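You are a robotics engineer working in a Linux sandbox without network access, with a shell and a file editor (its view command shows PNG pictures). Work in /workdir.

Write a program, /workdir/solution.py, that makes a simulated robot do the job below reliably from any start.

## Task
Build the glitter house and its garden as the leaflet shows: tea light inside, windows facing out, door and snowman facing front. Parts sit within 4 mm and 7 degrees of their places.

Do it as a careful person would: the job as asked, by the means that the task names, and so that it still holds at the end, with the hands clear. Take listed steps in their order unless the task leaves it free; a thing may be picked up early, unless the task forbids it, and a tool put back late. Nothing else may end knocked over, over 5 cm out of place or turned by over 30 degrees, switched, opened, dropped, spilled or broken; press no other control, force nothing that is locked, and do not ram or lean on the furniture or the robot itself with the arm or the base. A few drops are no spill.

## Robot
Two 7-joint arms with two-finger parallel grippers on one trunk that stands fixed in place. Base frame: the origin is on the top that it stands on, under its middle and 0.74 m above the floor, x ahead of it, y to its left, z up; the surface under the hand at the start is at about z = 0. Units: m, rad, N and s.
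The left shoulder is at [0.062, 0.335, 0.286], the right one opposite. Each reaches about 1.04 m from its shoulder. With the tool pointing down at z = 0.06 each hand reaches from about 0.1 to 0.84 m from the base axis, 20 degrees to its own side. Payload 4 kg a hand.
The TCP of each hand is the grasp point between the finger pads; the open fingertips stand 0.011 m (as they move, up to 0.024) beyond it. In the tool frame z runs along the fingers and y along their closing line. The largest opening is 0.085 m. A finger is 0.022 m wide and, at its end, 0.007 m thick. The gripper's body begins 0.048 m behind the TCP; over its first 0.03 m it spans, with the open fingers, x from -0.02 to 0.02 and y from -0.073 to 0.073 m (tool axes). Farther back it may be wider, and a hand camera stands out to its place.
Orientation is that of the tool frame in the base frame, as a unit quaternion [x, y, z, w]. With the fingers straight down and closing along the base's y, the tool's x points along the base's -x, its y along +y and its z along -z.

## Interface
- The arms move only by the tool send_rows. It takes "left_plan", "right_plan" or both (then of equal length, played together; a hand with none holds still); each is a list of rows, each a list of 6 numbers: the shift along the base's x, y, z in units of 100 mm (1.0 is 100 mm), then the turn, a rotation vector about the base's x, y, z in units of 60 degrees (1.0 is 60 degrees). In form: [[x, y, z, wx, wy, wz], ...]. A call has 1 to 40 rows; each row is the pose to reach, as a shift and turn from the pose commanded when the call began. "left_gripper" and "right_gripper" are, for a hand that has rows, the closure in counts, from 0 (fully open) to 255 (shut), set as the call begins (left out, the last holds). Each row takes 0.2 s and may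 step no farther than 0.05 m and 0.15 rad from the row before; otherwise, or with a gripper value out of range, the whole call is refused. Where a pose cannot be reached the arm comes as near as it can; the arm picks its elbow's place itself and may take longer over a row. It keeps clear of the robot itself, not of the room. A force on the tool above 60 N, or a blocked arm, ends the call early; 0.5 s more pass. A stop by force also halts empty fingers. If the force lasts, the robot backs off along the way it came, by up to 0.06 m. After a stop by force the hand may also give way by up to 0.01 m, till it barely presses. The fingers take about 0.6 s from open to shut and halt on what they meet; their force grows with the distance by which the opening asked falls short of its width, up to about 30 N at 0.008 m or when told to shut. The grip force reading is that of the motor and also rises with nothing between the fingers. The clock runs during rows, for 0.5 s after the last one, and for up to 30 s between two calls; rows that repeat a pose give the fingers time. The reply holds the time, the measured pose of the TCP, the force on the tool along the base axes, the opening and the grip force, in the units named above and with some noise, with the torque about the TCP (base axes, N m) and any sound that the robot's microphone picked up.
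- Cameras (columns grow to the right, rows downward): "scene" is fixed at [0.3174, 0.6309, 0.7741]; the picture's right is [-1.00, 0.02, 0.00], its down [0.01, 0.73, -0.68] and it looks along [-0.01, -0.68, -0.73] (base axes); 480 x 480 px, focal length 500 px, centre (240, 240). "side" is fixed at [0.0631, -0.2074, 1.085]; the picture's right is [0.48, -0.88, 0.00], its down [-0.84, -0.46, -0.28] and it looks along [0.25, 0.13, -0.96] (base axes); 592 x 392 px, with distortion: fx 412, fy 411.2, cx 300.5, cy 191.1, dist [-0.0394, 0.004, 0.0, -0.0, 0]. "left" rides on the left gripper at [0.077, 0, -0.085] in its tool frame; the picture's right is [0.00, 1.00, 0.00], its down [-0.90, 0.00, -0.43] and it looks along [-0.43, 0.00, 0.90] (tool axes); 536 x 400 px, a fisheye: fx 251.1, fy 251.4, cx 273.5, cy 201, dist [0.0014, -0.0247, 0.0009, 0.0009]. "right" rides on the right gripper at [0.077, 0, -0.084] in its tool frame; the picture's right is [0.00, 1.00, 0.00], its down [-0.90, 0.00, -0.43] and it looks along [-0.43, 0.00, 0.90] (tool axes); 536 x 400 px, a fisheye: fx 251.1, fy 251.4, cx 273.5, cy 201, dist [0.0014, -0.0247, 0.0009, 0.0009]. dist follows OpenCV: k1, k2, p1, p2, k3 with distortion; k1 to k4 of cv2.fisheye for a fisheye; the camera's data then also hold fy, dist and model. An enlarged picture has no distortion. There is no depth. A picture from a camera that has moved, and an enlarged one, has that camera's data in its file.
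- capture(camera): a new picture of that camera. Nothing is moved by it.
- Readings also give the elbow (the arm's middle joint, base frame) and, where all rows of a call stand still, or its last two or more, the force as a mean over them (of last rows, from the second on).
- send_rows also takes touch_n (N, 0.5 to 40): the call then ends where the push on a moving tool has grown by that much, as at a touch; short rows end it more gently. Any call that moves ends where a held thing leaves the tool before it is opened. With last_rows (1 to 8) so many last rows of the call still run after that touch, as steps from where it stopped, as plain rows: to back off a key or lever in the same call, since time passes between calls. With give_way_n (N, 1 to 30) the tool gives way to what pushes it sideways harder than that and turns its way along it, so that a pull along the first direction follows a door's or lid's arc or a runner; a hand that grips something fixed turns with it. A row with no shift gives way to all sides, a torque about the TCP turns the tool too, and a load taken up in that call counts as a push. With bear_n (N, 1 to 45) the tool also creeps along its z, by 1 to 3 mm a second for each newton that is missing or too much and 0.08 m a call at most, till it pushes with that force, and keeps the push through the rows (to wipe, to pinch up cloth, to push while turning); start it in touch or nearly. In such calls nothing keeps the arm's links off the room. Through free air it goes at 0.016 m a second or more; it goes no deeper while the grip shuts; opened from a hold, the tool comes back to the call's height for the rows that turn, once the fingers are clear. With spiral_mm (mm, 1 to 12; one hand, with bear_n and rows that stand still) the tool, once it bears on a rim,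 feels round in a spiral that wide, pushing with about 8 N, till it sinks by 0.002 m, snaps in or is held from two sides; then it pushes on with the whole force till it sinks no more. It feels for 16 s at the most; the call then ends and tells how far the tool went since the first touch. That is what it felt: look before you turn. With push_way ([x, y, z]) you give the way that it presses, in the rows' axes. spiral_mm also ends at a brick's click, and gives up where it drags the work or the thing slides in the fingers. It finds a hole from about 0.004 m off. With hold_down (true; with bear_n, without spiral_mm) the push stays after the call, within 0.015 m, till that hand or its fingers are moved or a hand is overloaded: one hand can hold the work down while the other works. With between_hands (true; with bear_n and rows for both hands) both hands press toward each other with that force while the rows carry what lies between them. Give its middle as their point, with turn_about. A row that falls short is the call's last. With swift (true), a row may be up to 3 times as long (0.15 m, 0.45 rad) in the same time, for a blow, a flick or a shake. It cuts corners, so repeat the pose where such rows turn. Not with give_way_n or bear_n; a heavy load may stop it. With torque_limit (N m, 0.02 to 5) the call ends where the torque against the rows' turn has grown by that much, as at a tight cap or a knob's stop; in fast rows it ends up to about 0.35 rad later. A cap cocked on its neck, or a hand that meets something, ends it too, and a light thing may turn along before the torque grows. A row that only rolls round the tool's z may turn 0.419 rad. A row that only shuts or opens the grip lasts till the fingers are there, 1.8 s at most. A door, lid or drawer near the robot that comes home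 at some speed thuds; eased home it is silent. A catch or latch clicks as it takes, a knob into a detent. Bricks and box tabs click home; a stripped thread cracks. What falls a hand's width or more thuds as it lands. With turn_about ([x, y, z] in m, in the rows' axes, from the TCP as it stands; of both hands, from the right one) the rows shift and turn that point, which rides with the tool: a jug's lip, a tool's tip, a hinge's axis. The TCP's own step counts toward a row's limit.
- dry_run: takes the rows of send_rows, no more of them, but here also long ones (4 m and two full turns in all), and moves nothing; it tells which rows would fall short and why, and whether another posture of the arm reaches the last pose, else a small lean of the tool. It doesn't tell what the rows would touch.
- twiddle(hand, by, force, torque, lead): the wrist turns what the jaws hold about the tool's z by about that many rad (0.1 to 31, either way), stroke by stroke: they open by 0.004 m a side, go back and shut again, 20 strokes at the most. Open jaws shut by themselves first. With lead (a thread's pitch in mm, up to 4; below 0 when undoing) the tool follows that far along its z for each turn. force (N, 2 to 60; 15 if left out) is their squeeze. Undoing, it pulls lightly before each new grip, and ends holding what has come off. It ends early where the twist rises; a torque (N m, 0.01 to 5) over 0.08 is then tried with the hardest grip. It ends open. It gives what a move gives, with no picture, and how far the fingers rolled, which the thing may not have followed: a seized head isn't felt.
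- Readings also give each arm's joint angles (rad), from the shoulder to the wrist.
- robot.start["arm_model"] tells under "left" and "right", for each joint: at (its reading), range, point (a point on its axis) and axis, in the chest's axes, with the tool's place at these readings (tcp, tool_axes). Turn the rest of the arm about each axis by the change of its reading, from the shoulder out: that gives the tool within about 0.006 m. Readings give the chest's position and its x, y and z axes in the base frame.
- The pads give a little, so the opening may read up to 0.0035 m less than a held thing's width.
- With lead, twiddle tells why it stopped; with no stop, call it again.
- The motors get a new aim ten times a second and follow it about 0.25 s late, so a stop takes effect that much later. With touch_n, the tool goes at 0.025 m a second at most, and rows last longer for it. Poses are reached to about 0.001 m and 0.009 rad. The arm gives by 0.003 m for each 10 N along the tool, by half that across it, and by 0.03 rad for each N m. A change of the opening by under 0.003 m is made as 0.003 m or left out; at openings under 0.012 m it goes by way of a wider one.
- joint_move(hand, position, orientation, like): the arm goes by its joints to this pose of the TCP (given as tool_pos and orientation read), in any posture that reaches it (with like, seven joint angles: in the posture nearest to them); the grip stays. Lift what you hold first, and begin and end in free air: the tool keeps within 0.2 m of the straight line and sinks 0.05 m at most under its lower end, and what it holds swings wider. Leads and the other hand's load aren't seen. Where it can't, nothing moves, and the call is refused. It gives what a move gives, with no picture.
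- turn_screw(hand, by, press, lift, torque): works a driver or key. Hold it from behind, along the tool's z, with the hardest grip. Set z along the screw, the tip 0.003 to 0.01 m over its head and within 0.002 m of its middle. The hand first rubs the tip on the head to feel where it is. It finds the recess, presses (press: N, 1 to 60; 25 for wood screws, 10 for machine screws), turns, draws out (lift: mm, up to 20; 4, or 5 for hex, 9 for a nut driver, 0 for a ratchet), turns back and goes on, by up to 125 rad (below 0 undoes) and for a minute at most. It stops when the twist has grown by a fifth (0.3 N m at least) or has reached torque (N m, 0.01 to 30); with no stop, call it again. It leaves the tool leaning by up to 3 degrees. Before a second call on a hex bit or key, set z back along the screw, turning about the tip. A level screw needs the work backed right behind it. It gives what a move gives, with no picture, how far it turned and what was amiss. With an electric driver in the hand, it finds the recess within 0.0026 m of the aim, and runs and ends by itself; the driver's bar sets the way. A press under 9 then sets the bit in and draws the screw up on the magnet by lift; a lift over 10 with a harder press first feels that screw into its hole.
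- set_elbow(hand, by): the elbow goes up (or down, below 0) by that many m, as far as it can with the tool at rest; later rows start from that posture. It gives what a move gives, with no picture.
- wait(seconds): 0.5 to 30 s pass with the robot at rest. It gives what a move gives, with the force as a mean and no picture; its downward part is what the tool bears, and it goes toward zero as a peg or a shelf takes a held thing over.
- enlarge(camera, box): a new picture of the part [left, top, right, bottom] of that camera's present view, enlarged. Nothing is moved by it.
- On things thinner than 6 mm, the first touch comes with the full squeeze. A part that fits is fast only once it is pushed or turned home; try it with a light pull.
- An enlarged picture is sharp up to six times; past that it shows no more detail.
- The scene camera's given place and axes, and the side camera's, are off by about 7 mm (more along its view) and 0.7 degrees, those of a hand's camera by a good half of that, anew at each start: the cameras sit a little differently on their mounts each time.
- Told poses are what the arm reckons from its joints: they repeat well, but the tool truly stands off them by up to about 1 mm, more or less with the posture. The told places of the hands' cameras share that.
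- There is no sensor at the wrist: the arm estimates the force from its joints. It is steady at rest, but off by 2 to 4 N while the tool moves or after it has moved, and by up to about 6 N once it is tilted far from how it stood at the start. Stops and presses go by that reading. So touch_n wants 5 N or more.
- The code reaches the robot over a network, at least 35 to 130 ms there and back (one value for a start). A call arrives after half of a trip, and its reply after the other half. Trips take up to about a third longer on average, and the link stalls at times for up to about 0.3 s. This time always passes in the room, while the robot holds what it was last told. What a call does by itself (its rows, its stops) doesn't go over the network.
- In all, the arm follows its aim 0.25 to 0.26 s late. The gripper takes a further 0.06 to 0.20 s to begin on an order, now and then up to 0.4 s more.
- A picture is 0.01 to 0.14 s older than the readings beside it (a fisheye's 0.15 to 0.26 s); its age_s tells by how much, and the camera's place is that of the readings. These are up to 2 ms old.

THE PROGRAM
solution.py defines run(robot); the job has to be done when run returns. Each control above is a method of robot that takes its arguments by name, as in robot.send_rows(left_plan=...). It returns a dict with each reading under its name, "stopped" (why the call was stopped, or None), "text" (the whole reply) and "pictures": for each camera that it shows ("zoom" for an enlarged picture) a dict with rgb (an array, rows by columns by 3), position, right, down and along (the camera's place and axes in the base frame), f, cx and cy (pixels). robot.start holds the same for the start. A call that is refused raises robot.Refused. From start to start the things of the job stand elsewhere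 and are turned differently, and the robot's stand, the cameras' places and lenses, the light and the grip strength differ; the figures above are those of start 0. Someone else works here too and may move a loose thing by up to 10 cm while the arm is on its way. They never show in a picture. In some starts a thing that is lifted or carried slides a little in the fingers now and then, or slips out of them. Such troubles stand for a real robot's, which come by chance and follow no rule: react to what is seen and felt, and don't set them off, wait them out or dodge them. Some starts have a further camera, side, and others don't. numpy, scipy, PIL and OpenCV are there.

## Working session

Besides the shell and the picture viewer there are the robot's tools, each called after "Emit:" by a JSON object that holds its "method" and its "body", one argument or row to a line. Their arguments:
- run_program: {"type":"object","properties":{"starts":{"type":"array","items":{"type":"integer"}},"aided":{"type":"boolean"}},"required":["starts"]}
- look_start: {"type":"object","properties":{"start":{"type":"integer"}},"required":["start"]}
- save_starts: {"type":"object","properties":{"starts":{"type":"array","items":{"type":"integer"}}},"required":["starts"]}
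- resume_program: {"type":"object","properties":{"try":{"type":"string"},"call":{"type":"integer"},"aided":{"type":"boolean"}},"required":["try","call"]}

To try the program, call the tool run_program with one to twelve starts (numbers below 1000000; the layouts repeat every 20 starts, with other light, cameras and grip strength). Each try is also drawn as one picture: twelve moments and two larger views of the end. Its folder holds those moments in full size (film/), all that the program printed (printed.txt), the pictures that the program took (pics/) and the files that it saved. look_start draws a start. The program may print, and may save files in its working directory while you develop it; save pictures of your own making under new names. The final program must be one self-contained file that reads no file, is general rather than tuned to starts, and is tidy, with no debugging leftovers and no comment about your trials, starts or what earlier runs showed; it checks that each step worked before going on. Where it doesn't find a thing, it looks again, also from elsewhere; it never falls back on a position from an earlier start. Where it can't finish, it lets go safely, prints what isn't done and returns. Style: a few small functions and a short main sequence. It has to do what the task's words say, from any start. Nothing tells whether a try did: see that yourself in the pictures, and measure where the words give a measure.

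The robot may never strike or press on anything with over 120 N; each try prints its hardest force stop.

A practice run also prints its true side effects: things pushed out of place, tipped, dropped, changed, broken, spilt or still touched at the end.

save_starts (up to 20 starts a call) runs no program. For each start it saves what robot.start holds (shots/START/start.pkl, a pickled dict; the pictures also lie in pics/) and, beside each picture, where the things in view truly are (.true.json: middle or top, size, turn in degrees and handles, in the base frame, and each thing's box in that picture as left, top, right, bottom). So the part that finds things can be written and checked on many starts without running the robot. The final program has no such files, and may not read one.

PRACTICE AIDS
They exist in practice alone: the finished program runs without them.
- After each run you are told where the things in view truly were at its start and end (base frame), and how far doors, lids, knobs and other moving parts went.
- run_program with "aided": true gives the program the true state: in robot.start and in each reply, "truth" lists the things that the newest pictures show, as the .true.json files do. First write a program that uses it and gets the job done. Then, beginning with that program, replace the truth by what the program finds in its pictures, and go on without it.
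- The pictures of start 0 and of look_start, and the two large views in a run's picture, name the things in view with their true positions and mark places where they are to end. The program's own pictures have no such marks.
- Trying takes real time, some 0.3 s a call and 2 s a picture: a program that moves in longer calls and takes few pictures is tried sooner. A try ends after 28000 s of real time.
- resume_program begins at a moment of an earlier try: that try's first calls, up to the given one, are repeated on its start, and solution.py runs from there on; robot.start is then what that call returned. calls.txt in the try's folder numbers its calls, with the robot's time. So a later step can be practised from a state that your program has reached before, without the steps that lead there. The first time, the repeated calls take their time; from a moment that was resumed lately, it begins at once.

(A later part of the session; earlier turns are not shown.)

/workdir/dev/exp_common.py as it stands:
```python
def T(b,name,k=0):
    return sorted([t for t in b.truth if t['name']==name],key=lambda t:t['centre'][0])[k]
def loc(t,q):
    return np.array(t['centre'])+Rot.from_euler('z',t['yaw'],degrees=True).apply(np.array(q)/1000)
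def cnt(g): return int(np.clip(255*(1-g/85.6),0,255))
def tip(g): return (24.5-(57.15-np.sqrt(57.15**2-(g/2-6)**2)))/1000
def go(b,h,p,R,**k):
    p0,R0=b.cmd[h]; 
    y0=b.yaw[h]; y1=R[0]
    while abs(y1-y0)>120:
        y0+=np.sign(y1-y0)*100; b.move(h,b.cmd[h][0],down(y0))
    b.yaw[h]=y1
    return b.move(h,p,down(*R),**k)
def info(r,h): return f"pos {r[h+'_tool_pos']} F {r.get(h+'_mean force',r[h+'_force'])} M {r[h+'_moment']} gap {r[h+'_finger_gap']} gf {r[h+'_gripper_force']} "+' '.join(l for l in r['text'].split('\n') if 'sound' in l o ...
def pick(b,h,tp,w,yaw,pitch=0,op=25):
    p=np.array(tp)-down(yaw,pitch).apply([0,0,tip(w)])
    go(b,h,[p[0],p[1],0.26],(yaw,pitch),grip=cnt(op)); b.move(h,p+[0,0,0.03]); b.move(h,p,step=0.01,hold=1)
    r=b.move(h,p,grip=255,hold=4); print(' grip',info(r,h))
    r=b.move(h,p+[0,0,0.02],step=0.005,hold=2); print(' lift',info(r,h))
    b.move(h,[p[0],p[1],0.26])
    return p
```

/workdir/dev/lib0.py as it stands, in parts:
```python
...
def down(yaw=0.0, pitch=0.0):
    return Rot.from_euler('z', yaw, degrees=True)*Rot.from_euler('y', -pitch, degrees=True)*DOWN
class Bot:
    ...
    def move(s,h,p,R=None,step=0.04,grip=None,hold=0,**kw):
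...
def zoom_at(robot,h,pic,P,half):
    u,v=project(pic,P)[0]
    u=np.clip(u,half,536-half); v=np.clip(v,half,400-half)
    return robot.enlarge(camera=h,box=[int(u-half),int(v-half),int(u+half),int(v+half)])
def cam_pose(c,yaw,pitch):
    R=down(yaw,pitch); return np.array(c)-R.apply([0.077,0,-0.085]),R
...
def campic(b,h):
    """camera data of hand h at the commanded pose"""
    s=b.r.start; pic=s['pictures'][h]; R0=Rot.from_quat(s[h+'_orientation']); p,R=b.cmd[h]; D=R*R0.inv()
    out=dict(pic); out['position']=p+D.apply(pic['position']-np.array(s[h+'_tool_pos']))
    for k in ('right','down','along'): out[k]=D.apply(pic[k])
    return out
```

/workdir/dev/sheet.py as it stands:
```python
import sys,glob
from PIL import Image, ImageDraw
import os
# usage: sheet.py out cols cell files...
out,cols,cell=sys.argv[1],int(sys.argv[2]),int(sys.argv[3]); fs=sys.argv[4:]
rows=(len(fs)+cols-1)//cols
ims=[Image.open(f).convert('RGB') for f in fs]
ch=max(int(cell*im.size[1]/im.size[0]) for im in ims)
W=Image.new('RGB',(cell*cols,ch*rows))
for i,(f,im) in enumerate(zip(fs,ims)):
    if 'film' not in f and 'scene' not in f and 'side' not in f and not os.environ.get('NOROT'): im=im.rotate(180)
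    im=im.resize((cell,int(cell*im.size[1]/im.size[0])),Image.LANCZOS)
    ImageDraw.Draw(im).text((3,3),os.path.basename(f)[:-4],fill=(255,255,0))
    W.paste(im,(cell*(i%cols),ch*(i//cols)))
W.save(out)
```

Emit:
{"method": "run_program", "body": {
  "starts": [1,9,12,16,18,30],
  "aided": true
}}

```text
start 1: the program ran to its end; ended at 169 s after 88 calls; force stops 0; side effects: none; picture: runs/007_start1/film.png
truly, at the start (base frame, m): snowy base middle [0.318, -0.05, 0.013], turned -80.0 degrees; battery tea light middle [0.241, 0.166, 0.037], turned 134.0 degrees; door wall middle [0.324, 0.295, 0.066], turned -90.0 degrees; back wall middle [0.38, 0.295, 0.066], turned -90.0 degrees; side wall middle [0.328, 0.183, 0.042], turned -90.0 degrees; side wall middle [0.38, 0.183, 0.042], turned -90.0 degrees; house roof middle [0.373, -0.46, 0.049], turned 58.0 degrees; green tree half middle [0.193, -0.271, 0.057], turned -91.0 degrees; teal tree half middle [0.305, -0.274, 0.057], turned -91.0 degrees; green tree half middle [0.249, -0.272, 0.057], turned -91.0 degrees; teal tree half middle [0.361, -0.275, 0.057], turned -91.0 degrees; picket fence middle [0.213, 0.295, 0.029], turned -90.0 degrees; picket fence middle [0.268, 0.295, 0.029], turned -90.0 degrees; snowman body middle [0.064, -0.448, 0.025], turned -97.0 degrees; snowman head middle [0.428, -0.383, 0.012], turned 94.0 degrees; street lamp middle [0.2, -0.427, 0.053], turned -91.0 degrees
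truly, at the end (base frame, m): snowy base middle [0.318, -0.05, 0.013], turned -80.0 degrees; battery tea light middle [0.241, 0.166, 0.037], turned 134.0 degrees; door wall middle [0.323, 0.296, 0.066], turned -90.0 degrees; back wall middle [0.38, 0.294, 0.066], turned -90.0 degrees; side wall middle [0.327, 0.183, 0.042], turned -90.0 degrees; side wall middle [0.379, 0.183, 0.042], turned -90.0 degrees; house roof middle [0.373, -0.46, 0.049], turned 58.0 degrees; green tree half middle [0.193, -0.271, 0.057], turned -91.0 degrees; teal tree half middle [0.305, -0.274, 0.057], turned -91.0 degrees; green tree half middle [0.249, -0.272, 0.057], turned -91.0 degrees; teal tree half middle [0.361, -0.275, 0.057], turned -91.0 degrees; picket fence middle [0.213, 0.295, 0.029], turned -90.0 degrees; picket fence middle [0.268, 0.295, 0.029], turned -90.0 degrees; snowman body middle [0.064, -0.448, 0.025], turned -97.0 degrees; snowman head middle [0.428, -0.383, 0.012], turned 94.0 degrees; street lamp middle [0.2, -0.427, 0.053], turned -91.0 degrees
21, 0.237, -0.923, 1.73, 0.133, 1.433, -0.407] [0.1539, -0.3399, 0.6959]
left [0.4, 0.3, 0.33] 0 [-0.637, 0.347, -0.99, 1.541, 0.23, 1.571, 2.78] [0.1658, 0.4189, 0.6828]
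left [0.4, 0.02, 0.33] 0 [0.202, 0.606, -0.909, 1.176, 0.321, 1.653, 2.122] [0.2921, 0.2899, 0.6341]
left [0.3, 0.15, 0.3] 170 [0.346, 0.01, -0.297, 1.874, 0.005, 1.257, -0.473] [0.064, 0.3338, 0.7069]
right [ 0.29 -0.05  0.16] 0 [0.016, 0.848, -1.489, 1.974, 0.904, 1.25, 1.293] [0.371, -0.3372, 0.569]
right [ 0.32 -0.02  0.16] 90 [0.185, 0.646, -1.066, 1.834, 0.648, 1.061, 0.065] [0.3059, -0.293, 0.625]
right [ 0.35 -0.05  0.16] 180 [0.309, 0.476, -0.635, 1.85, 0.346, 0.927, -1.103] [0.2421, -0.2791, 0.6618]
right [ 0.32 -0.08  0.16] 270 [0.56, 0.318, -0.25, 2.005, 0.101, 0.829, -2.436] [0.1729, -0.266, 0.686]
right [0.42 0.06 0.19] 135 [0.606, 1.068, -0.688, 0.733, 0.473, 1.895, -0.281] [0.3649, -0.126, 0.4919]
right [ 0.34 -0.07  0.16] 45 [-0.37, 1.004, -1.45, 1.874, 0.648, 1.079, 1.107] [0.3839, -0.4671, 0.5169]
left [ 0.29 -0.05  0.16] 0 [0.777, 0.501, -0.374, 1.733, 0.216, 0.948, 1.906] [0.2071, 0.194, 0.656]
left [ 0.32 -0.08  0.16] 90 [1.033, 0.557, 0.037, 1.578, -0.021, 1.011, 0.578] [0.1782, 0.1421, 0.643]
left [ 0.35 -0.05  0.16] 180 [1.201, 0.559, 0.44, 1.628, -0.271, 1.014, -0.675] [0.147, 0.1219, 0.6411]
left [ 0.32 -0.02  0.16] 270 [1.531, 0.564, 0.892, 1.796, -0.503, 1.026, -2.014] [0.077, 0.1021, 0.639]
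STOP None 0.0188
left [ 0.42 -0.16  0.19] 135 [0.906, 1.192, 0.073, 0.286, -0.127, 2.049, -0.18] [0.3059, 0.026, 0.4411]
left [ 0.34 -0.03  0.16] 45 [0.244, 0.621, -0.572, 1.721, -0.141, 0.904, 1.714] [0.296, 0.278, 0.6301]
back wall [ 0.  0. 58.] T0 g0.0029 | [-0.  0. 59.] T0 g0.0029 | [ 1.  0. 58.] T0 g0.0029 | [-0. -1. 59.] T0 g0.0029 | [ 1. -0. 61.] T0 g0.0029
STOP stopped in row 4 (left hand): the held thing left the tool; the commanded pose is now the measured one 0.0376
side wall [-0.  0. 43.] T0 g0.0029 | [  0.   0. 190.] T0 g0.0 STOP | [  21. -183.  228.] T0 g0.0 | [ -1.   2. 228.] T0 g0.0 | [-1.  0. 60.] T1 g0.0
STOP stopped in row 3 (left hand): the force on the tool changed by as much as was asked; the commanded pose now lies on the row's line, as far along as the tool got 0.0159
door wall [-0.  4. 57.] T0 g0.0029 | [ 0.  4. 58.] T0 g0.0029 | [ 1.  4. 58.] T0 g0.0029 | [-0.  4. 58.] T0 g0.0029 | [-0.  3. 59.] T0 g0.0029
side wall [ 0. -0. 42.] T0 g0.0029 | [ 0. -0. 42.] T0 g0.0029 | [ 1. -0. 44.] T0 g0.0029 | [-1. -0. 45.] T0 g0.0029 | [-0. -1. 44.] T0 g0.0029

start 9: the program ran to its end; ended at 168 s after 88 calls; force stops 0; side effects: none; picture: runs/007_start9/film.png
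truly, at the start (base frame, m): snowy base middle [0.309, -0.108, 0.013], turned -74.0 degrees; battery tea light middle [0.231, 0.115, 0.037], turned -104.0 degrees; door wall middle [0.372, 0.246, 0.066], turned -94.0 degrees; back wall middle [0.428, 0.242, 0.066], turned -94.0 degrees; side wall middle [0.367, 0.134, 0.042], turned -94.0 degrees; side wall middle [0.419, 0.13, 0.042], turned -94.0 degrees; house roof middle [0.457, -0.454, 0.049], turned -164.0 degrees; green tree half middle [0.253, -0.327, 0.057], turned -90.0 degrees; teal tree half middle [0.365, -0.327, 0.057], turned -90.0 degrees; green tree half middle [0.309, -0.327, 0.057], turned -90.0 degrees; teal tree half middle [0.421, -0.327, 0.057], turned -90.0 degrees; picket fence middle [0.261, 0.255, 0.029], turned -94.0 degrees; picket fence middle [0.316, 0.25, 0.029], turned -94.0 degrees; snowman body middle [0.181, -0.496, 0.025], turned 82.0 degrees; snowman head middle [0.468, -0.303, 0.015], turned 121.0 degrees; street lamp middle [0.263, -0.483, 0.053], turned -90.0 degrees
truly, at the end (base frame, m): snowy base middle [0.309, -0.108, 0.013], turned -74.0 degrees; battery tea light middle [0.23, 0.115, 0.037], turned -104.0 degrees; door wall middle [0.371, 0.246, 0.066], turned -94.0 degrees; back wall middle [0.425, 0.242, 0.066], turned -94.0 degrees; side wall middle [0.367, 0.134, 0.042], turned -94.0 degrees; side wall middle [0.419, 0.13, 0.042], turned -94.0 degrees; house roof middle [0.457, -0.454, 0.049], turned -164.0 degrees; green tree half middle [0.253, -0.327, 0.057], turned -90.0 degrees; teal tree half middle [0.365, -0.327, 0.057], turned -90.0 degrees; green tree half middle [0.309, -0.327, 0.057], turned -90.0 degrees; teal tree half middle [0.421, -0.327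, 0.057], turned -90.0 degrees; picket fence middle [0.261, 0.255, 0.029], turned -94.0 degrees; picket fence middle [0.316, 0.25, 0.029], turned -94.0 degrees; snowman body middle [0.181, -0.496, 0.025], turned 82.0 degrees; snowman head middle [0.468, -0.303, 0.015], turned 121.0 degrees; street lamp middle [0.263, -0.483, 0.053], turned -90.0 degrees
 1.482, 0.3, 1.607, 2.885] [0.1739, -0.447, 0.6739]
right [0.33, -0.5, 0.3] -200 [-0.787, 0.188, -0.302, 1.7, 0.08, 1.435, 0.117] [0.1101, -0.388, 0.7002]
right [0.36, -0.33, 0.33] -180 [-0.52, -0.005, -0.511, 1.789, -0.002, 1.356, 0.012] [0.0518, -0.3331, 0.7071]
right [0.28, -0.12, 0.3] -150 [-0.017, 0.237, -0.913, 1.728, 0.126, 1.433, -0.403] [0.1541, -0.339, 0.696]
left [0.4, 0.3, 0.33] 0 [-0.62, 0.34, -0.963, 1.541, 0.222, 1.569, 2.784] [0.1651, 0.415, 0.6841]
left [0.4, 0.02, 0.33] 0 [0.208, 0.602, -0.895, 1.178, 0.312, 1.653, 2.124] [0.291, 0.289, 0.6348]
left [0.3, 0.15, 0.3] 170 [0.354, 0.009, -0.286, 1.876, 0.003, 1.253, -0.468] [0.064, 0.3352, 0.7068]
right [ 0.28 -0.11  0.16] 0 [-0.18, 0.799, -1.574, 2.119, 0.874, 1.199, 1.333] [0.3498, -0.3949, 0.584]
right [ 0.31 -0.08  0.16] 90 [0.016, 0.553, -1.107, 1.981, 0.597, 0.984, 0.154] [0.2769, -0.3361, 0.647]
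right [ 0.34 -0.11  0.16] 180 [0.14, 0.394, -0.684, 1.988, 0.321, 0.869, -0.995] [0.217, -0.3149, 0.6759]
right [ 0.31 -0.14  0.16] 270 [0.396, 0.234, -0.298, 2.131, 0.099, 0.789, -2.33] [0.1511, -0.2977, 0.6958]
right [ 0.41 -0.    0.19] 135 [0.473, 0.948, -0.691, 1.025, 0.438, 1.758, -0.281] [0.365, -0.182, 0.5349]
right [ 0.33 -0.13  0.16] 45 [-0.543, 0.993, -1.489, 1.963, 0.627, 1.094, 1.192] [0.353, -0.52, 0.5211]
left [ 0.28 -0.11  0.16] 0 [0.86, 0.595, -0.391, 1.566, 0.25, 1.03, 1.82] [0.217, 0.156, 0.6351]
left [ 0.31 -0.14  0.16] 90 [1.093, 0.648, 0.021, 1.407, -0.014, 1.086, 0.499] [0.182, 0.1071, 0.621]
left [ 0.34 -0.11  0.16] 180 [1.25, 0.644, 0.424, 1.466, -0.281, 1.093, -0.773] [0.1458, 0.0899, 0.6208]
left [ 0.31 -0.08  0.16] 270 [1.541, 0.637, 0.84, 1.648, -0.52, 1.094, -2.126] [0.075, 0.0762, 0.621]
STOP None 0.0406
left [ 0.41 -0.21  0.19] 135 [0.948, 1.236, -0.126, 0.187, 0.03, 2.046, -0.349] [0.2961, 0.0109, 0.4251]
left [ 0.33 -0.09  0.16] 45 [0.255, 0.75, -0.792, 1.607, 0.091, 0.911, 1.419] [0.3359, 0.2659, 0.5969]
back wall [ 0.  1. 58.] T1 g0.003 | [ 0.  0. 59.] T0 g0.0027 | [ 0.  0. 59.] T0 g0.0027 | [ 1.  0. 59.] T0 g0.0027 | [ 1. -0. 58.] T0 g0.0027
side wall [ 1.  0. 41.] T0 g0.0027 | [-0. -0. 42.] T0 g0.0027 | [ 0. -0. 41.] T0 g0.0027 | [-0. -0. 42.] T1 g0.0027 | [ 1.  0. 41.] T0 g0.0027
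door wall [ 0.  4. 58.] T1 g0.003 | [ 0.  4. 58.] T0 g0.003 | [ 0.  5. 58.] T1 g0.003 | [-0.  4. 58.] T0 g0.003 | [-0.  4. 58.] T0 g0.003
side wall [-0.  0. 42.] T0 g0.0027 | [ 0. -0. 42.] T0 g0.0027 | [-0. -0. 42.] T0 g0.0027 | [-1. -0. 42.] T0 g0.0027 | [-1. -1. 42.] T0 g0.0027

start 12: the program ran to its end; ended at 163 s after 88 calls; force stops 0; side effects: none; picture: runs/007_start12/film.png
truly, at the start (base frame, m): snowy base middle [0.332, -0.004, 0.013], turned -104.0 degrees; battery tea light middle [0.271, 0.197, 0.037], turned 27.0 degrees; door wall middle [0.374, 0.345, 0.066], turned -90.0 degrees; back wall middle [0.43, 0.345, 0.066], turned -90.0 degrees; side wall middle [0.378, 0.233, 0.042], turned -90.0 degrees; side wall middle [0.43, 0.233, 0.042], turned -90.0 degrees; house roof middle [0.43, -0.344, 0.059], turned 136.0 degrees; green tree half middle [0.253, -0.227, 0.057], turned -90.0 degrees; teal tree half middle [0.365, -0.227, 0.057], turned -90.0 degrees; green tree half middle [0.309, -0.227, 0.057], turned -90.0 degrees; teal tree half middle [0.421, -0.227, 0.057], turned -90.0 degrees; picket fence middle [0.263, 0.345, 0.029], turned -90.0 degrees; picket fence middle [0.318, 0.345, 0.029], turned -90.0 degrees; snowman body middle [0.138, -0.342, 0.025], turned -10.0 degrees; snowman head middle [0.236, -0.313, 0.033], turned 88.0 degrees; street lamp middle [0.263, -0.383, 0.053], turned -90.0 degrees
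truly, at the end (base frame, m): snowy base middle [0.332, -0.004, 0.013], turned -104.0 degrees; battery tea light middle [0.27, 0.197, 0.037], turned 27.0 degrees; door wall middle [0.371, 0.345, 0.065], turned -90.0 degrees; back wall middle [0.429, 0.345, 0.066], turned -90.0 degrees; side wall middle [0.378, 0.233, 0.042], turned -90.0 degrees; side wall middle [0.429, 0.233, 0.042], turned -90.0 degrees; house roof middle [0.43, -0.344, 0.059], turned 136.0 degrees; green tree half middle [0.253, -0.227, 0.057], turned -90.0 degrees; teal tree half middle [0.365, -0.227, 0.057], turned -90.0 degrees; green tree half middle [0.309, -0.227, 0.057], turned -90.0 degrees; teal tree half middle [0.421, -0.227, 0.057], turned -90.0 degrees; picket fence middle [0.262, 0.345, 0.029], turned -90.0 degrees; picket fence middle [0.317, 0.345, 0.029], turned -90.0 degrees; snowman body middle [0.138, -0.342, 0.025], turned -10.0 degrees; snowman head middle [0.236, -0.313, 0.033], turned 88.0 degrees; street lamp middle [0.263, -0.383, 0.053], turned -90.0 degrees
 0.414, -1.007, 1.482, 0.304, 1.609, 2.875] [0.1752, -0.4481, 0.673]
right [0.33, -0.5, 0.3] -200 [-0.74, 0.183, -0.244, 1.702, 0.066, 1.435, 0.133] [0.1121, -0.3851, 0.6998]
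right [0.36, -0.33, 0.33] -180 [-0.469, -0.005, -0.459, 1.791, -0.003, 1.356, 0.014] [0.053, -0.3331, 0.7069]
right [0.28, -0.12, 0.3] -150 [-0.003, 0.239, -0.901, 1.724, 0.126, 1.436, -0.403] [0.155, -0.3379, 0.696]
left [0.4, 0.3, 0.33] 0 [-0.632, 0.347, -0.981, 1.541, 0.227, 1.573, 2.775] [0.1671, 0.418, 0.6828]
left [0.4, 0.02, 0.33] 0 [0.201, 0.606, -0.906, 1.178, 0.316, 1.651, 2.119] [0.2921, 0.291, 0.635]
left [0.3, 0.15, 0.3] 170 [0.347, 0.01, -0.29, 1.876, -0.002, 1.255, -0.463] [0.0643, 0.335, 0.7069]
right [ 0.3  -0.    0.16] 0 [0.145, 0.885, -1.414, 1.829, 0.916, 1.292, 1.323] [0.3801, -0.2941, 0.557]
right [0.33 0.03 0.16] 90 [0.311, 0.714, -1.009, 1.686, 0.661, 1.124, 0.063] [0.3212, -0.255, 0.6081]
right [ 0.36 -0.    0.16] 180 [0.407, 0.557, -0.611, 1.71, 0.368, 0.99, -1.15] [0.264, -0.249, 0.6449]
right [ 0.33 -0.04  0.16] 270 [0.66, 0.396, -0.213, 1.878, 0.106, 0.874, -2.491] [0.1912, -0.2361, 0.6739]
right [0.44 0.1  0.19] 135 [0.833, 1.171, -0.044, 0.349, 0.012, 2.053, -0.073] [0.3252, -0.0469, 0.4498]
right [ 0.35 -0.03  0.16] 45 [0.042, 0.627, -0.691, 1.773, -0.061, 0.923, 1.749] [0.304, -0.3269, 0.6289]
left [ 0.3  -0.    0.16] 0 [0.698, 0.433, -0.342, 1.84, 0.18, 0.895, 2.021] [0.198, 0.2219, 0.6689]
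left [ 0.33 -0.04  0.16] 90 [0.967, 0.494, 0.056, 1.693, -0.033, 0.955, 0.672] [0.178, 0.169, 0.656]
left [ 0.36 -0.    0.16] 180 [1.157, 0.511, 0.485, 1.719, -0.281, 0.979, -0.567] [0.149, 0.1409, 0.651]
left [0.33 0.03 0.16] 270 [1.473, 0.511, 0.916, 1.881, -0.483, 0.99, -1.916] [0.0889, 0.1221, 0.65]
left [ 0.44 -0.11  0.19] 135 [0.81, 1.185, -0.243, 0.321, 0.178, 2.051, -0.113] [0.332, 0.0519, 0.4459]
left [0.35 0.02 0.16] 45 [-0.073, 0.733, -0.942, 1.754, 0.166, 0.932, 1.529] [0.3369, 0.3581, 0.602]
back wall [ 0.  1. 58.] T0 g0.0027 | [ 1.  1. 59.] T0 g0.0027 | [-1.  0. 59.] T0 g0.0027 | [ 1.  1. 59.] T0 g0.0027 | [ 0.  1. 59.] T0 g0.0027
side wall [-0.  0. 42.] T0 g0.0027 | [-1.  1. 43.] T0 g0.0027 | [-1.  0. 42.] T0 g0.0027 | [ 0.  0. 43.] T0 g0.0027 | [-0.  1. 43.] T0 g0.0027
door wall [-0.  4. 58.] T0 g0.0027 | [ 0.  4. 58.] T0 g0.0027 | [-1.  5. 58.] T0 g0.003 | [ 0.  4. 59.] T0 g0.0027 | [ 0.  4. 59.] T0 g0.0027
side wall [ 1.  1. 42.] T0 g0.0027 | [ 1.  1. 43.] T0 g0.0027 | [-0.  0. 43.] T0 g0.0027 | [ 0.  1. 43.] T0 g0.0027 | [ 0.  1. 42.] T0 g0.0027

start 16: the program ran to its end; ended at 162 s after 88 calls; force stops 0; side effects: none; picture: runs/007_start16/film.png
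truly, at the start (base frame, m): snowy base middle [0.251, 0.078, 0.013], turned -93.0 degrees; battery tea light middle [0.155, 0.3, 0.037], turned -134.0 degrees; door wall middle [0.274, 0.445, 0.066], turned -90.0 degrees; back wall middle [0.33, 0.445, 0.066], turned -90.0 degrees; side wall middle [0.278, 0.333, 0.042], turned -90.0 degrees; side wall middle [0.33, 0.333, 0.042], turned -90.0 degrees; house roof middle [0.351, -0.276, 0.049], turned -32.0 degrees; green tree half middle [0.153, -0.127, 0.057], turned -90.0 degrees; teal tree half middle [0.265, -0.127, 0.057], turned -90.0 degrees; green tree half middle [0.209, -0.127, 0.057], turned -90.0 degrees; teal tree half middle [0.321, -0.127, 0.057], turned -90.0 degrees; picket fence middle [0.163, 0.445, 0.029], turned -90.0 degrees; picket fence middle [0.218, 0.445, 0.029], turned -90.0 degrees; snowman body middle [0.033, -0.251, 0.025], turned -125.0 degrees; snowman head middle [0.249, -0.348, 0.015], turned 20.0 degrees; street lamp middle [0.163, -0.283, 0.053], turned -90.0 degrees
truly, at the end (base frame, m): snowy base middle [0.251, 0.078, 0.013], turned -93.0 degrees; battery tea light middle [0.154, 0.3, 0.037], turned -134.0 degrees; door wall middle [0.271, 0.445, 0.065], turned -90.0 degrees; back wall middle [0.327, 0.445, 0.066], turned -90.0 degrees; side wall middle [0.278, 0.334, 0.042], turned -90.0 degrees; side wall middle [0.329, 0.333, 0.042], turned -90.0 degrees; house roof middle [0.351, -0.276, 0.049], turned -32.0 degrees; green tree half middle [0.153, -0.127, 0.057], turned -90.0 degrees; teal tree half middle [0.265, -0.127, 0.057], turned -90.0 degrees; green tree half middle [0.209, -0.127, 0.057], turned -90.0 degrees; teal tree half middle [0.321, -0.127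, 0.057], turned -90.0 degrees; picket fence middle [0.163, 0.445, 0.029], turned -90.0 degrees; picket fence middle [0.218, 0.445, 0.029], turned -90.0 degrees; snowman body middle [0.033, -0.251, 0.025], turned -125.0 degrees; snowman head middle [0.249, -0.348, 0.015], turned 20.0 degrees; street lamp middle [0.163, -0.283, 0.053], turned -90.0 degrees
0.36, 0.33] 0 [-0.756, 0.419, -1.023, 1.478, 0.312, 1.611, 2.873] [0.175, -0.4499, 0.672]
right [0.33, -0.5, 0.3] -200 [-0.792, 0.188, -0.311, 1.7, 0.082, 1.435, 0.113] [0.11, -0.389, 0.6999]
right [0.36, -0.33, 0.33] -180 [-0.529, -0.003, -0.518, 1.789, -0.002, 1.356, 0.012] [0.053, -0.333, 0.7072]
right [0.28, -0.12, 0.3] -150 [-0.023, 0.239, -0.922, 1.728, 0.127, 1.433, -0.4] [0.155, -0.34, 0.696]
left [0.4, 0.3, 0.33] 0 [-0.627, 0.347, -0.977, 1.541, 0.227, 1.573, 2.777] [0.1669, 0.418, 0.683]
left [0.4, 0.02, 0.33] 0 [0.206, 0.607, -0.902, 1.173, 0.316, 1.656, 2.122] [0.2931, 0.2891, 0.6341]
left [0.3, 0.15, 0.3] 170 [0.349, 0.01, -0.293, 1.874, 0.002, 1.257, -0.466] [0.064, 0.334, 0.7068]
right [0.22 0.08 0.16] 0 [0.475, 0.857, -1.297, 1.73, 0.869, 1.258, 1.157] [0.344, -0.1951, 0.5661]
right [0.25 0.11 0.16] 90 [0.637, 0.724, -0.895, 1.581, 0.607, 1.138, -0.103] [0.286, -0.173, 0.604]
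right [0.28 0.08 0.16] 180 [0.744, 0.569, -0.494, 1.648, 0.305, 1.0, -1.337] [0.2291, -0.183, 0.6419]
right [0.25 0.05 0.16] 270 [1.025, 0.428, -0.101, 1.812, 0.054, 0.899, -2.719] [0.1549, -0.1842, 0.669]
STOP None 0.0101
right [0.36 0.18 0.19] 135 [0.939, 1.204, -0.45, 0.312, 0.281, 2.042, -0.36] [0.296, -0.017, 0.4389]
right [0.27 0.06 0.16] 45 [0.07, 0.799, -1.145, 1.826, 0.4, 0.829, 1.077] [0.357, -0.318, 0.5827]
left [0.22 0.08 0.16] 0 [0.646, 0.216, -0.421, 2.168, 0.119, 0.784, 2.0] [0.134, 0.2822, 0.697]
left [0.25 0.05 0.16] 90 [0.909, 0.281, -0.079, 2.047, 0.026, 0.815, 0.571] [0.1359, 0.241, 0.69]
left [0.28 0.08 0.16] 180 [1.077, 0.265, 0.291, 2.079, -0.106, 0.812, -0.721] [0.1179, 0.2342, 0.6909]
left [0.25 0.11 0.16] 270 [1.337, 0.182, 0.567, 2.218, -0.141, 0.777, -2.248] [0.084, 0.255, 0.6991]
left [ 0.36 -0.03  0.19] 135 [0.934, 0.801, 0.161, 1.14, -0.12, 1.648, 0.009] [0.2449, 0.0899, 0.5779]
left [0.27 0.1  0.16] 45 [-0.047, 0.396, -0.6, 2.112, -0.274, 0.829, 2.028] [0.2191, 0.3439, 0.675]
back wall [-0. -0. 58.] T0 g0.0026 | [-1. -0. 59.] T0 g0.0026 | [-2.  1. 59.] T0 g0.0026 | [ 0.  1. 61.] T0 g0.0026 | [-0.  1. 61.] T0 g0.0033
side wall [ 0.  1. 42.] T0 g0.0026 | [-0.  0. 43.] T0 g0.0026 | [-1.  1. 43.] T0 g0.0026 | [ 1.  1. 43.] T0 g0.0026 | [ 1.  1. 43.] T0 g0.0026
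door wall [-0.  4. 58.] T0 g0.0026 | [-0.  5. 59.] T0 g0.0026 | [-2.  5. 59.] T0 g0.0026 | [-0.  4. 59.] T0 g0.0026 | [-1.  4. 58.] T0 g0.0026
side wall [-0.  0. 43.] T1 g0.0026 | [ 0.  1. 43.] T0 g0.0026 | [-2.  0. 43.] T0 g0.0026 | [-0.  1. 44.] T0 g0.0026 | [-0.  1. 43.] T0 g0.0026

start 18: the program ran to its end; ended at 162 s after 88 calls; force stops 0; side effects: none; picture: runs/007_start18/film.png
truly, at the start (base frame, m): snowy base middle [0.25, 0.081, 0.013], turned -92.0 degrees; battery tea light middle [0.259, 0.237, 0.013], turned -19.0 degrees; door wall middle [0.324, 0.452, 0.066], turned -87.0 degrees; back wall middle [0.38, 0.455, 0.066], turned -87.0 degrees; side wall middle [0.333, 0.34, 0.042], turned -87.0 degrees; side wall middle [0.385, 0.343, 0.042], turned -87.0 degrees; house roof middle [0.444, -0.234, 0.049], turned 92.0 degrees; green tree half middle [0.203, -0.127, 0.057], turned -90.0 degrees; teal tree half middle [0.315, -0.127, 0.057], turned -90.0 degrees; green tree half middle [0.259, -0.127, 0.057], turned -90.0 degrees; teal tree half middle [0.371, -0.127, 0.057], turned -90.0 degrees; picket fence middle [0.213, 0.447, 0.029], turned -87.0 degrees; picket fence middle [0.268, 0.449, 0.029], turned -87.0 degrees; snowman body middle [0.247, -0.348, 0.025], turned 36.0 degrees; snowman head middle [0.162, -0.328, 0.015], turned -5.0 degrees; street lamp middle [0.213, -0.283, 0.053], turned -90.0 degrees
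truly, at the end (base frame, m): snowy base middle [0.25, 0.081, 0.013], turned -92.0 degrees; battery tea light middle [0.259, 0.237, 0.013], turned -19.0 degrees; door wall middle [0.321, 0.451, 0.065], turned -87.0 degrees; back wall middle [0.377, 0.454, 0.066], turned -87.0 degrees; side wall middle [0.332, 0.341, 0.042], turned -87.0 degrees; side wall middle [0.385, 0.341, 0.042], turned -87.0 degrees; house roof middle [0.444, -0.234, 0.049], turned 92.0 degrees; green tree half middle [0.203, -0.127, 0.057], turned -90.0 degrees; teal tree half middle [0.315, -0.127, 0.057], turned -90.0 degrees; green tree half middle [0.259, -0.127, 0.057], turned -90.0 degrees; teal tree half middle [0.371, -0.127, 0.057], turned -90.0 degrees; picket fence middle [0.212, 0.447, 0.029], turned -87.0 degrees; picket fence middle [0.267, 0.449, 0.029], turned -87.0 degrees; snowman body middle [0.247, -0.348, 0.025], turned 36.0 degrees; snowman head middle [0.162, -0.328, 0.015], turned -5.0 degrees; street lamp middle [0.213, -0.283, 0.053], turned -90.0 degrees
9]
right [0.36, -0.33, 0.33] -180 [-0.529, -0.007, -0.517, 1.789, -0.003, 1.356, 0.016] [0.0519, -0.3319, 0.7069]
right [0.28, -0.12, 0.3] -150 [-0.016, 0.234, -0.908, 1.73, 0.124, 1.431, -0.398] [0.152, -0.3389, 0.6962]
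left [0.4, 0.3, 0.33] 0 [-0.635, 0.351, -0.99, 1.539, 0.229, 1.576, 2.773] [0.1672, 0.419, 0.683]
left [0.4, 0.02, 0.33] 0 [0.201, 0.609, -0.908, 1.173, 0.316, 1.655, 2.119] [0.293, 0.2898, 0.634]
left [0.3, 0.15, 0.3] 170 [0.344, 0.009, -0.295, 1.878, 0.002, 1.251, -0.464] [0.063, 0.3351, 0.7069]
right [0.22 0.08 0.16] 0 [0.503, 0.815, -1.225, 1.719, 0.819, 1.22, 1.201] [0.3291, -0.1929, 0.5791]
right [0.25 0.11 0.16] 90 [0.675, 0.695, -0.819, 1.581, 0.55, 1.105, -0.059] [0.2721, -0.17, 0.6119]
right [0.28 0.08 0.16] 180 [0.796, 0.555, -0.414, 1.644, 0.255, 0.991, -1.293] [0.2181, -0.177, 0.645]
right [0.25 0.05 0.16] 270 [1.077, 0.428, -0.031, 1.808, 0.014, 0.902, -2.683] [0.147, -0.1789, 0.6691]
STOP None 0.0104
right [0.36 0.19 0.19] 135 [0.984, 1.204, -0.145, 0.278, 0.021, 2.061, -0.307] [0.2821, -0.006, 0.438]
right [0.27 0.06 0.16] 45 [0.23, 0.642, -0.815, 1.826, 0.024, 0.778, 1.415] [0.3031, -0.2813, 0.626]
left [0.22 0.08 0.16] 0 [0.648, 0.204, -0.419, 2.18, 0.122, 0.777, 1.997] [0.1298, 0.285, 0.6979]
left [0.25 0.05 0.16] 90 [0.906, 0.276, -0.084, 2.056, 0.031, 0.813, 0.562] [0.135, 0.244, 0.6909]
left [0.28 0.08 0.16] 180 [1.059, 0.26, 0.278, 2.084, -0.103, 0.812, -0.721] [0.1189, 0.2371, 0.6918]
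left [0.25 0.11 0.16] 270 [1.318, 0.175, 0.546, 2.222, -0.129, 0.777, -2.257] [0.0848, 0.258, 0.7001]
left [ 0.36 -0.02  0.19] 135 [0.927, 0.792, 0.152, 1.157, -0.113, 1.637, 0.009] [0.2449, 0.0932, 0.58]
left [0.27 0.1  0.16] 45 [-0.054, 0.393, -0.595, 2.121, -0.283, 0.827, 2.046] [0.2168, 0.345, 0.676]
back wall [ 0.  1. 58.] T0 g0.0029 | [ 1.  0. 58.] T0 g0.0029 | [ 0.  0. 59.] T0 g0.0029 | [ 0.  0. 58.] T0 g0.0029 | [ 0. -0. 59.] T0 g0.0029
side wall [-0. -0. 42.] T0 g0.0029 | [-0.  0. 43.] T0 g0.0029 | [-1.  0. 42.] T0 g0.0029 | [ 0.  0. 42.] T0 g0.0029 | [-1. -0. 42.] T0 g0.0029
STOP stopped in row 3 (left hand): the force on the tool changed by as much as was asked; the commanded pose now lies on the row's line, as far along as the tool got 0.0095
door wall [-0.  4. 58.] T0 g0.0029 | [-0.  4. 59.] T0 g0.0029 | [-0.  5. 58.] T0 g0.0029 | [-0.  4. 59.] T0 g0.0029 | [-0.  4. 59.] T0 g0.0029
side wall [-0.  1. 42.] T0 g0.0029 | [-1. -0. 42.] T0 g0.0029 | [-1. -0. 42.] T0 g0.0029 | [-1.  0. 42.] T0 g0.0029 | [-1. -0. 42.] T0 g0.0029

start 30: the program ran to its end; ended at 151 s after 88 calls; force stops 0; side effects: none; picture: runs/007_start30/film.png
truly, at the start (base frame, m): snowy base middle [0.32, -0.021, 0.013], turned -89.0 degrees; battery tea light middle [0.305, 0.159, 0.019], turned 4.0 degrees; door wall middle [0.373, 0.354, 0.066], turned -85.0 degrees; back wall middle [0.428, 0.359, 0.066], turned -85.0 degrees; side wall middle [0.386, 0.242, 0.042], turned -85.0 degrees; side wall middle [0.438, 0.247, 0.042], turned -85.0 degrees; house roof middle [0.419, -0.406, 0.049], turned -101.0 degrees; green tree half middle [0.253, -0.227, 0.057], turned -90.0 degrees; teal tree half middle [0.365, -0.227, 0.057], turned -90.0 degrees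; green tree half middle [0.309, -0.227, 0.057], turned -90.0 degrees; teal tree half middle [0.421, -0.227, 0.057], turned -90.0 degrees; picket fence middle [0.262, 0.344, 0.029], turned -85.0 degrees; picket fence middle [0.317, 0.349, 0.029], turned -85.0 degrees; snowman body middle [0.176, -0.41, 0.025], turned 115.0 degrees; snowman head middle [0.491, -0.281, 0.012], turned -98.0 degrees; street lamp middle [0.263, -0.383, 0.053], turned -90.0 degrees
truly, at the end (base frame, m): snowy base middle [0.32, -0.021, 0.013], turned -89.0 degrees; battery tea light middle [0.305, 0.159, 0.019], turned 4.0 degrees; door wall middle [0.37, 0.353, 0.065], turned -85.0 degrees; back wall middle [0.428, 0.358, 0.066], turned -85.0 degrees; side wall middle [0.385, 0.243, 0.042], turned -85.0 degrees; side wall middle [0.438, 0.246, 0.042], turned -85.0 degrees; house roof middle [0.419, -0.406, 0.049], turned -101.0 degrees; green tree half middle [0.253, -0.227, 0.057], turned -90.0 degrees; teal tree half middle [0.365, -0.227, 0.057], turned -90.0 degrees; green tree half middle [0.309, -0.227, 0.057], turned -90.0 degrees; teal tree half middle [0.421, -0.227, 0.057], turned -90.0 degrees; picket fence middle [0.262, 0.344, 0.029], turned -85.0 degrees; picket fence middle [0.317, 0.349, 0.029], turned -85.0 degrees; snowman body middle [0.176, -0.41, 0.025], turned 115.0 degrees; snowman head middle [0.491, -0.281, 0.012], turned -98.0 degrees; street lamp middle [0.263, -0.383, 0.053], turned -90.0 degrees
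, 0.426, 1.662, 2.735] [0.1879, -0.4901, 0.6531]
right [0.33, -0.5, 0.3] -200 [-0.909, 0.202, -0.452, 1.695, 0.106, 1.44, 0.082] [0.1051, -0.398, 0.699]
right [0.36, -0.33, 0.33] -180 [-0.654, 0.0, -0.648, 1.785, 0.005, 1.356, 0.009] [0.053, -0.3331, 0.7071]
right [0.28, -0.12, 0.3] -150 [-0.096, 0.267, -1.031, 1.728, 0.162, 1.436, -0.45] [0.1651, -0.3491, 0.6932]
left [0.4, 0.3, 0.33] 0 [-0.627, 0.346, -0.972, 1.539, 0.223, 1.573, 2.786] [0.1669, 0.417, 0.684]
left [0.4, 0.02, 0.33] 0 [0.204, 0.606, -0.901, 1.176, 0.312, 1.653, 2.128] [0.2919, 0.29, 0.635]
left [0.3, 0.15, 0.3] 170 [0.354, 0.009, -0.288, 1.876, 0.003, 1.257, -0.471] [0.0632, 0.335, 0.7071]
right [ 0.29 -0.02  0.16] 0 [0.098, 0.918, -1.504, 1.901, 0.955, 1.319, 1.25] [0.3899, -0.3089, 0.5471]
right [0.32 0.01 0.16] 90 [0.237, 0.724, -1.115, 1.758, 0.719, 1.131, -0.016] [0.329, -0.2742, 0.6051]
right [ 0.35 -0.02  0.16] 180 [0.328, 0.545, -0.707, 1.777, 0.414, 0.977, -1.203] [0.2651, -0.2669, 0.6479]
right [ 0.32 -0.05  0.16] 270 [0.572, 0.37, -0.311, 1.934, 0.145, 0.859, -2.529] [0.1889, -0.253, 0.6787]
right [0.43 0.08 0.19] 135 [0.672, 1.143, -0.738, 0.559, 0.543, 1.983, -0.276] [0.3631, -0.0979, 0.4644]
right [ 0.34 -0.04  0.16] 45 [-0.288, 1.056, -1.48, 1.826, 0.712, 1.114, 1.019] [0.4049, -0.4441, 0.499]
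left [ 0.29 -0.02  0.16] 0 [0.744, 0.45, -0.353, 1.813, 0.195, 0.909, 1.955] [0.1969, 0.2121, 0.6661]
left [ 0.32 -0.05  0.16] 90 [1.0, 0.511, 0.044, 1.663, -0.03, 0.97, 0.623] [0.1759, 0.1601, 0.6529]
left [ 0.35 -0.02  0.16] 180 [1.176, 0.515, 0.452, 1.705, -0.265, 0.981, -0.625] [0.1459, 0.1388, 0.6511]
left [0.32 0.01 0.16] 270 [1.517, 0.517, 0.911, 1.873, -0.489, 0.99, -1.958] [0.0789, 0.118, 0.6492]
STOP None 0.0076
left [ 0.43 -0.13  0.19] 135 [0.888, 1.175, 0.126, 0.332, -0.154, 2.054, -0.099] [0.3089, 0.0319, 0.447]
left [0.34 0.   0.16] 45 [0.211, 0.579, -0.511, 1.777, -0.209, 0.908, 1.836] [0.284, 0.288, 0.6399]
back wall [ 0.  0. 58.] T0 g0.0028 | [ 1.  0. 59.] T0 g0.0028 | [ 0.  1. 58.] T0 g0.0028 | [ 0.  0. 59.] T0 g0.0028 | [ 1.  0. 59.] T0 g0.0028
side wall [ 0.  0. 43.] T0 g0.0028 | [ 1.  0. 43.] T0 g0.0028 | [ 0.  1. 43.] T0 g0.0028 | [-0. -0. 42.] T0 g0.0028 | [ 0. -0. 43.] T0 g0.0028
door wall [ 0.  4. 59.] T0 g0.0028 | [ 1.  4. 59.] T0 g0.0028 | [-1.  4. 59.] T0 g0.0028 | [ 1.  4. 59.] T0 g0.0028 | [-0.  5. 59.] T0 g0.0028
side wall [-1.  1. 42.] T0 g0.0028 | [-1.  0. 43.] T0 g0.0028 | [-1. -0. 42.] T0 g0.0028 | [-1.  0. 42.] T1 g0.0028 | [-1.  0. 42.] T0 g0.0028
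```

```bash
cd /workdir
python3 dev/sheet.py pics/t.png 4 480 $(for s in 16 18 30; do ls runs/007_start$s/pics/*_right.png | sed -n '2p;4p;5p'; ls runs/007_start$s/pics/*_left.png | sed -n '3p'; done)
```

```text
(no output)
```

View /workdir/pics/t.png

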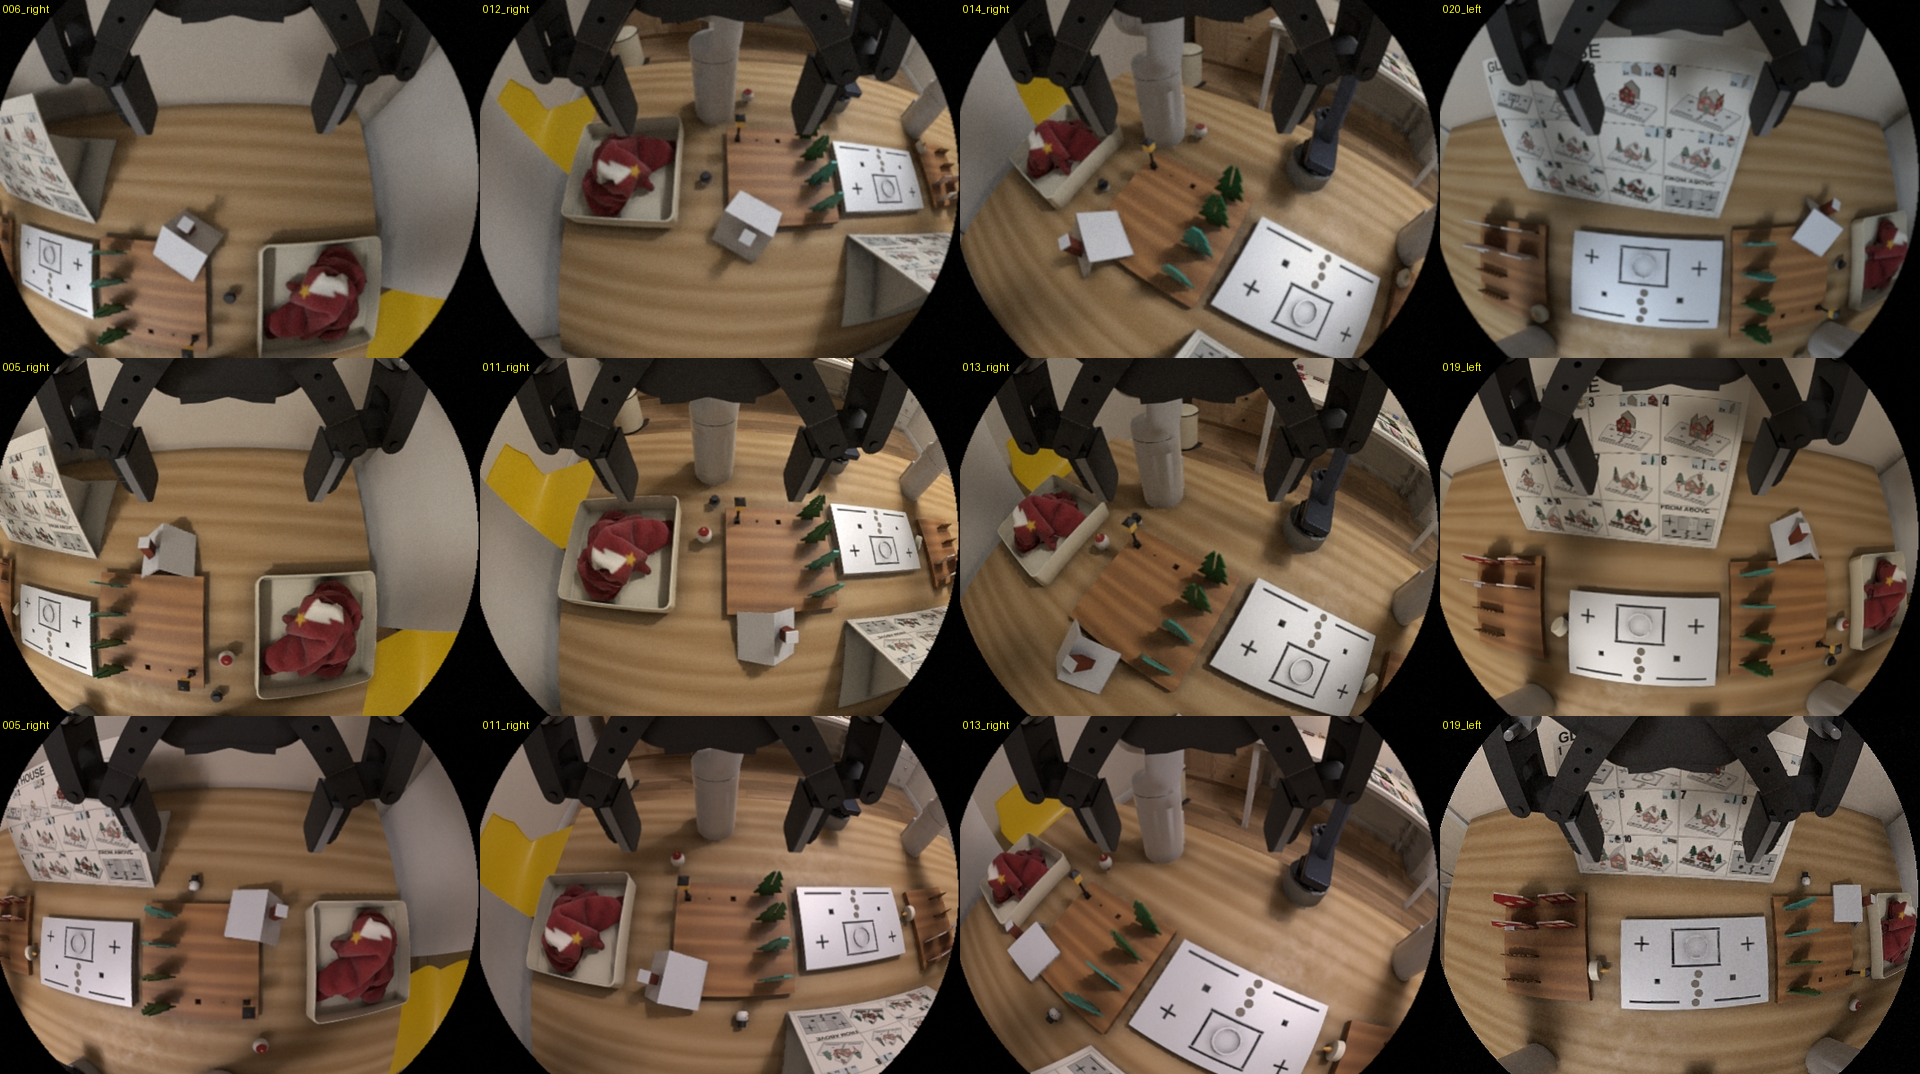

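```bash
cd /workdir; cat > dev/exp3.py <<'EOF'
def show2(b,P,half):
    h,o='right','left'; q=np.array([0.38,-0.12,0.28])
    go(b,h,q,(0,0),hold=1); zoom_at(b.r,h,campic(b,h),q+[0,0,P],max(half,45))
    p,R=cam_pose([0.38,0.13,0.28+P],-90,64); b.move(o,[0.38,0.2,0.3],down(0)); b.move(o,p,down(-90,64)*Rot.from_euler('z',0),hold=2)
    zoom_at(b.r,o,campic(b,o),q+[0,0,P],half)
    go(b,h,q,(-90,0),hold=1); zoom_at(b.r,o,campic(b,o),q+[0,0,P],half)
    go(b,h,q+[0,P,P],(-90,-85),hold=1); zoom_at(b.r,o,campic(b,o),q+[0,0,P],half)
    go(b,h,q,(-90,0)); b.move(o,[0.38,0.25,0.32],down(0))
def run(robot):
    b=Bot(robot); b.truth=robot.start['truth']; b.yaw={'left':0,'right':0}
    b.move('left',[0.38,0.25,0.32],down(0))
    t=T(b,'house roof')
    if t['tilt']==0:
        c=loc(t,[21,8,0]); c[2]=t['foot_top_z'][1]-0.018; y=(t['yaw']+90+180)%360-180
        y=y-360 if y>40 else y
        p=pick(b,'right',c,18,y-90,op=45); show2(b,-0.055,85); return
    for name,z,w in (('snowman body',0.022,30),('snowman head',0.022,14)):
        t=T(b,name); c=np.array([*t['centre'][:2],z]); print(t)
        y=-90
        if 'head' in name: y=t['yaw']+90-180
        for az in (-30,-130,-210):
            R=down(az,10); cam=c-R.apply([-0.43,0,0.9])*0.19; go(b,'right',cam-R.apply([0.077,0,-0.085]),(az,10),hold=2); zoom_at(robot,'right',campic(b,'right'),c,42)
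        p=pick(b,'right',c,w,y,op=50); show2(b,-0.026,40)
        go(b,'right',[p[0],p[1],0.2],(y,0)); b.move('right',p+[0,0,0.01]); b.move('right',p+[0,0,0.0003],step=0.003,hold=1); b.move('right',p,grip=cnt(50),hold=3); b.move('right',[p[0],p[1],0.2])
EOF
cat dev/lib0.py dev/exp_common.py dev/exp3.py > solution.py
```

```text
(no output)
```

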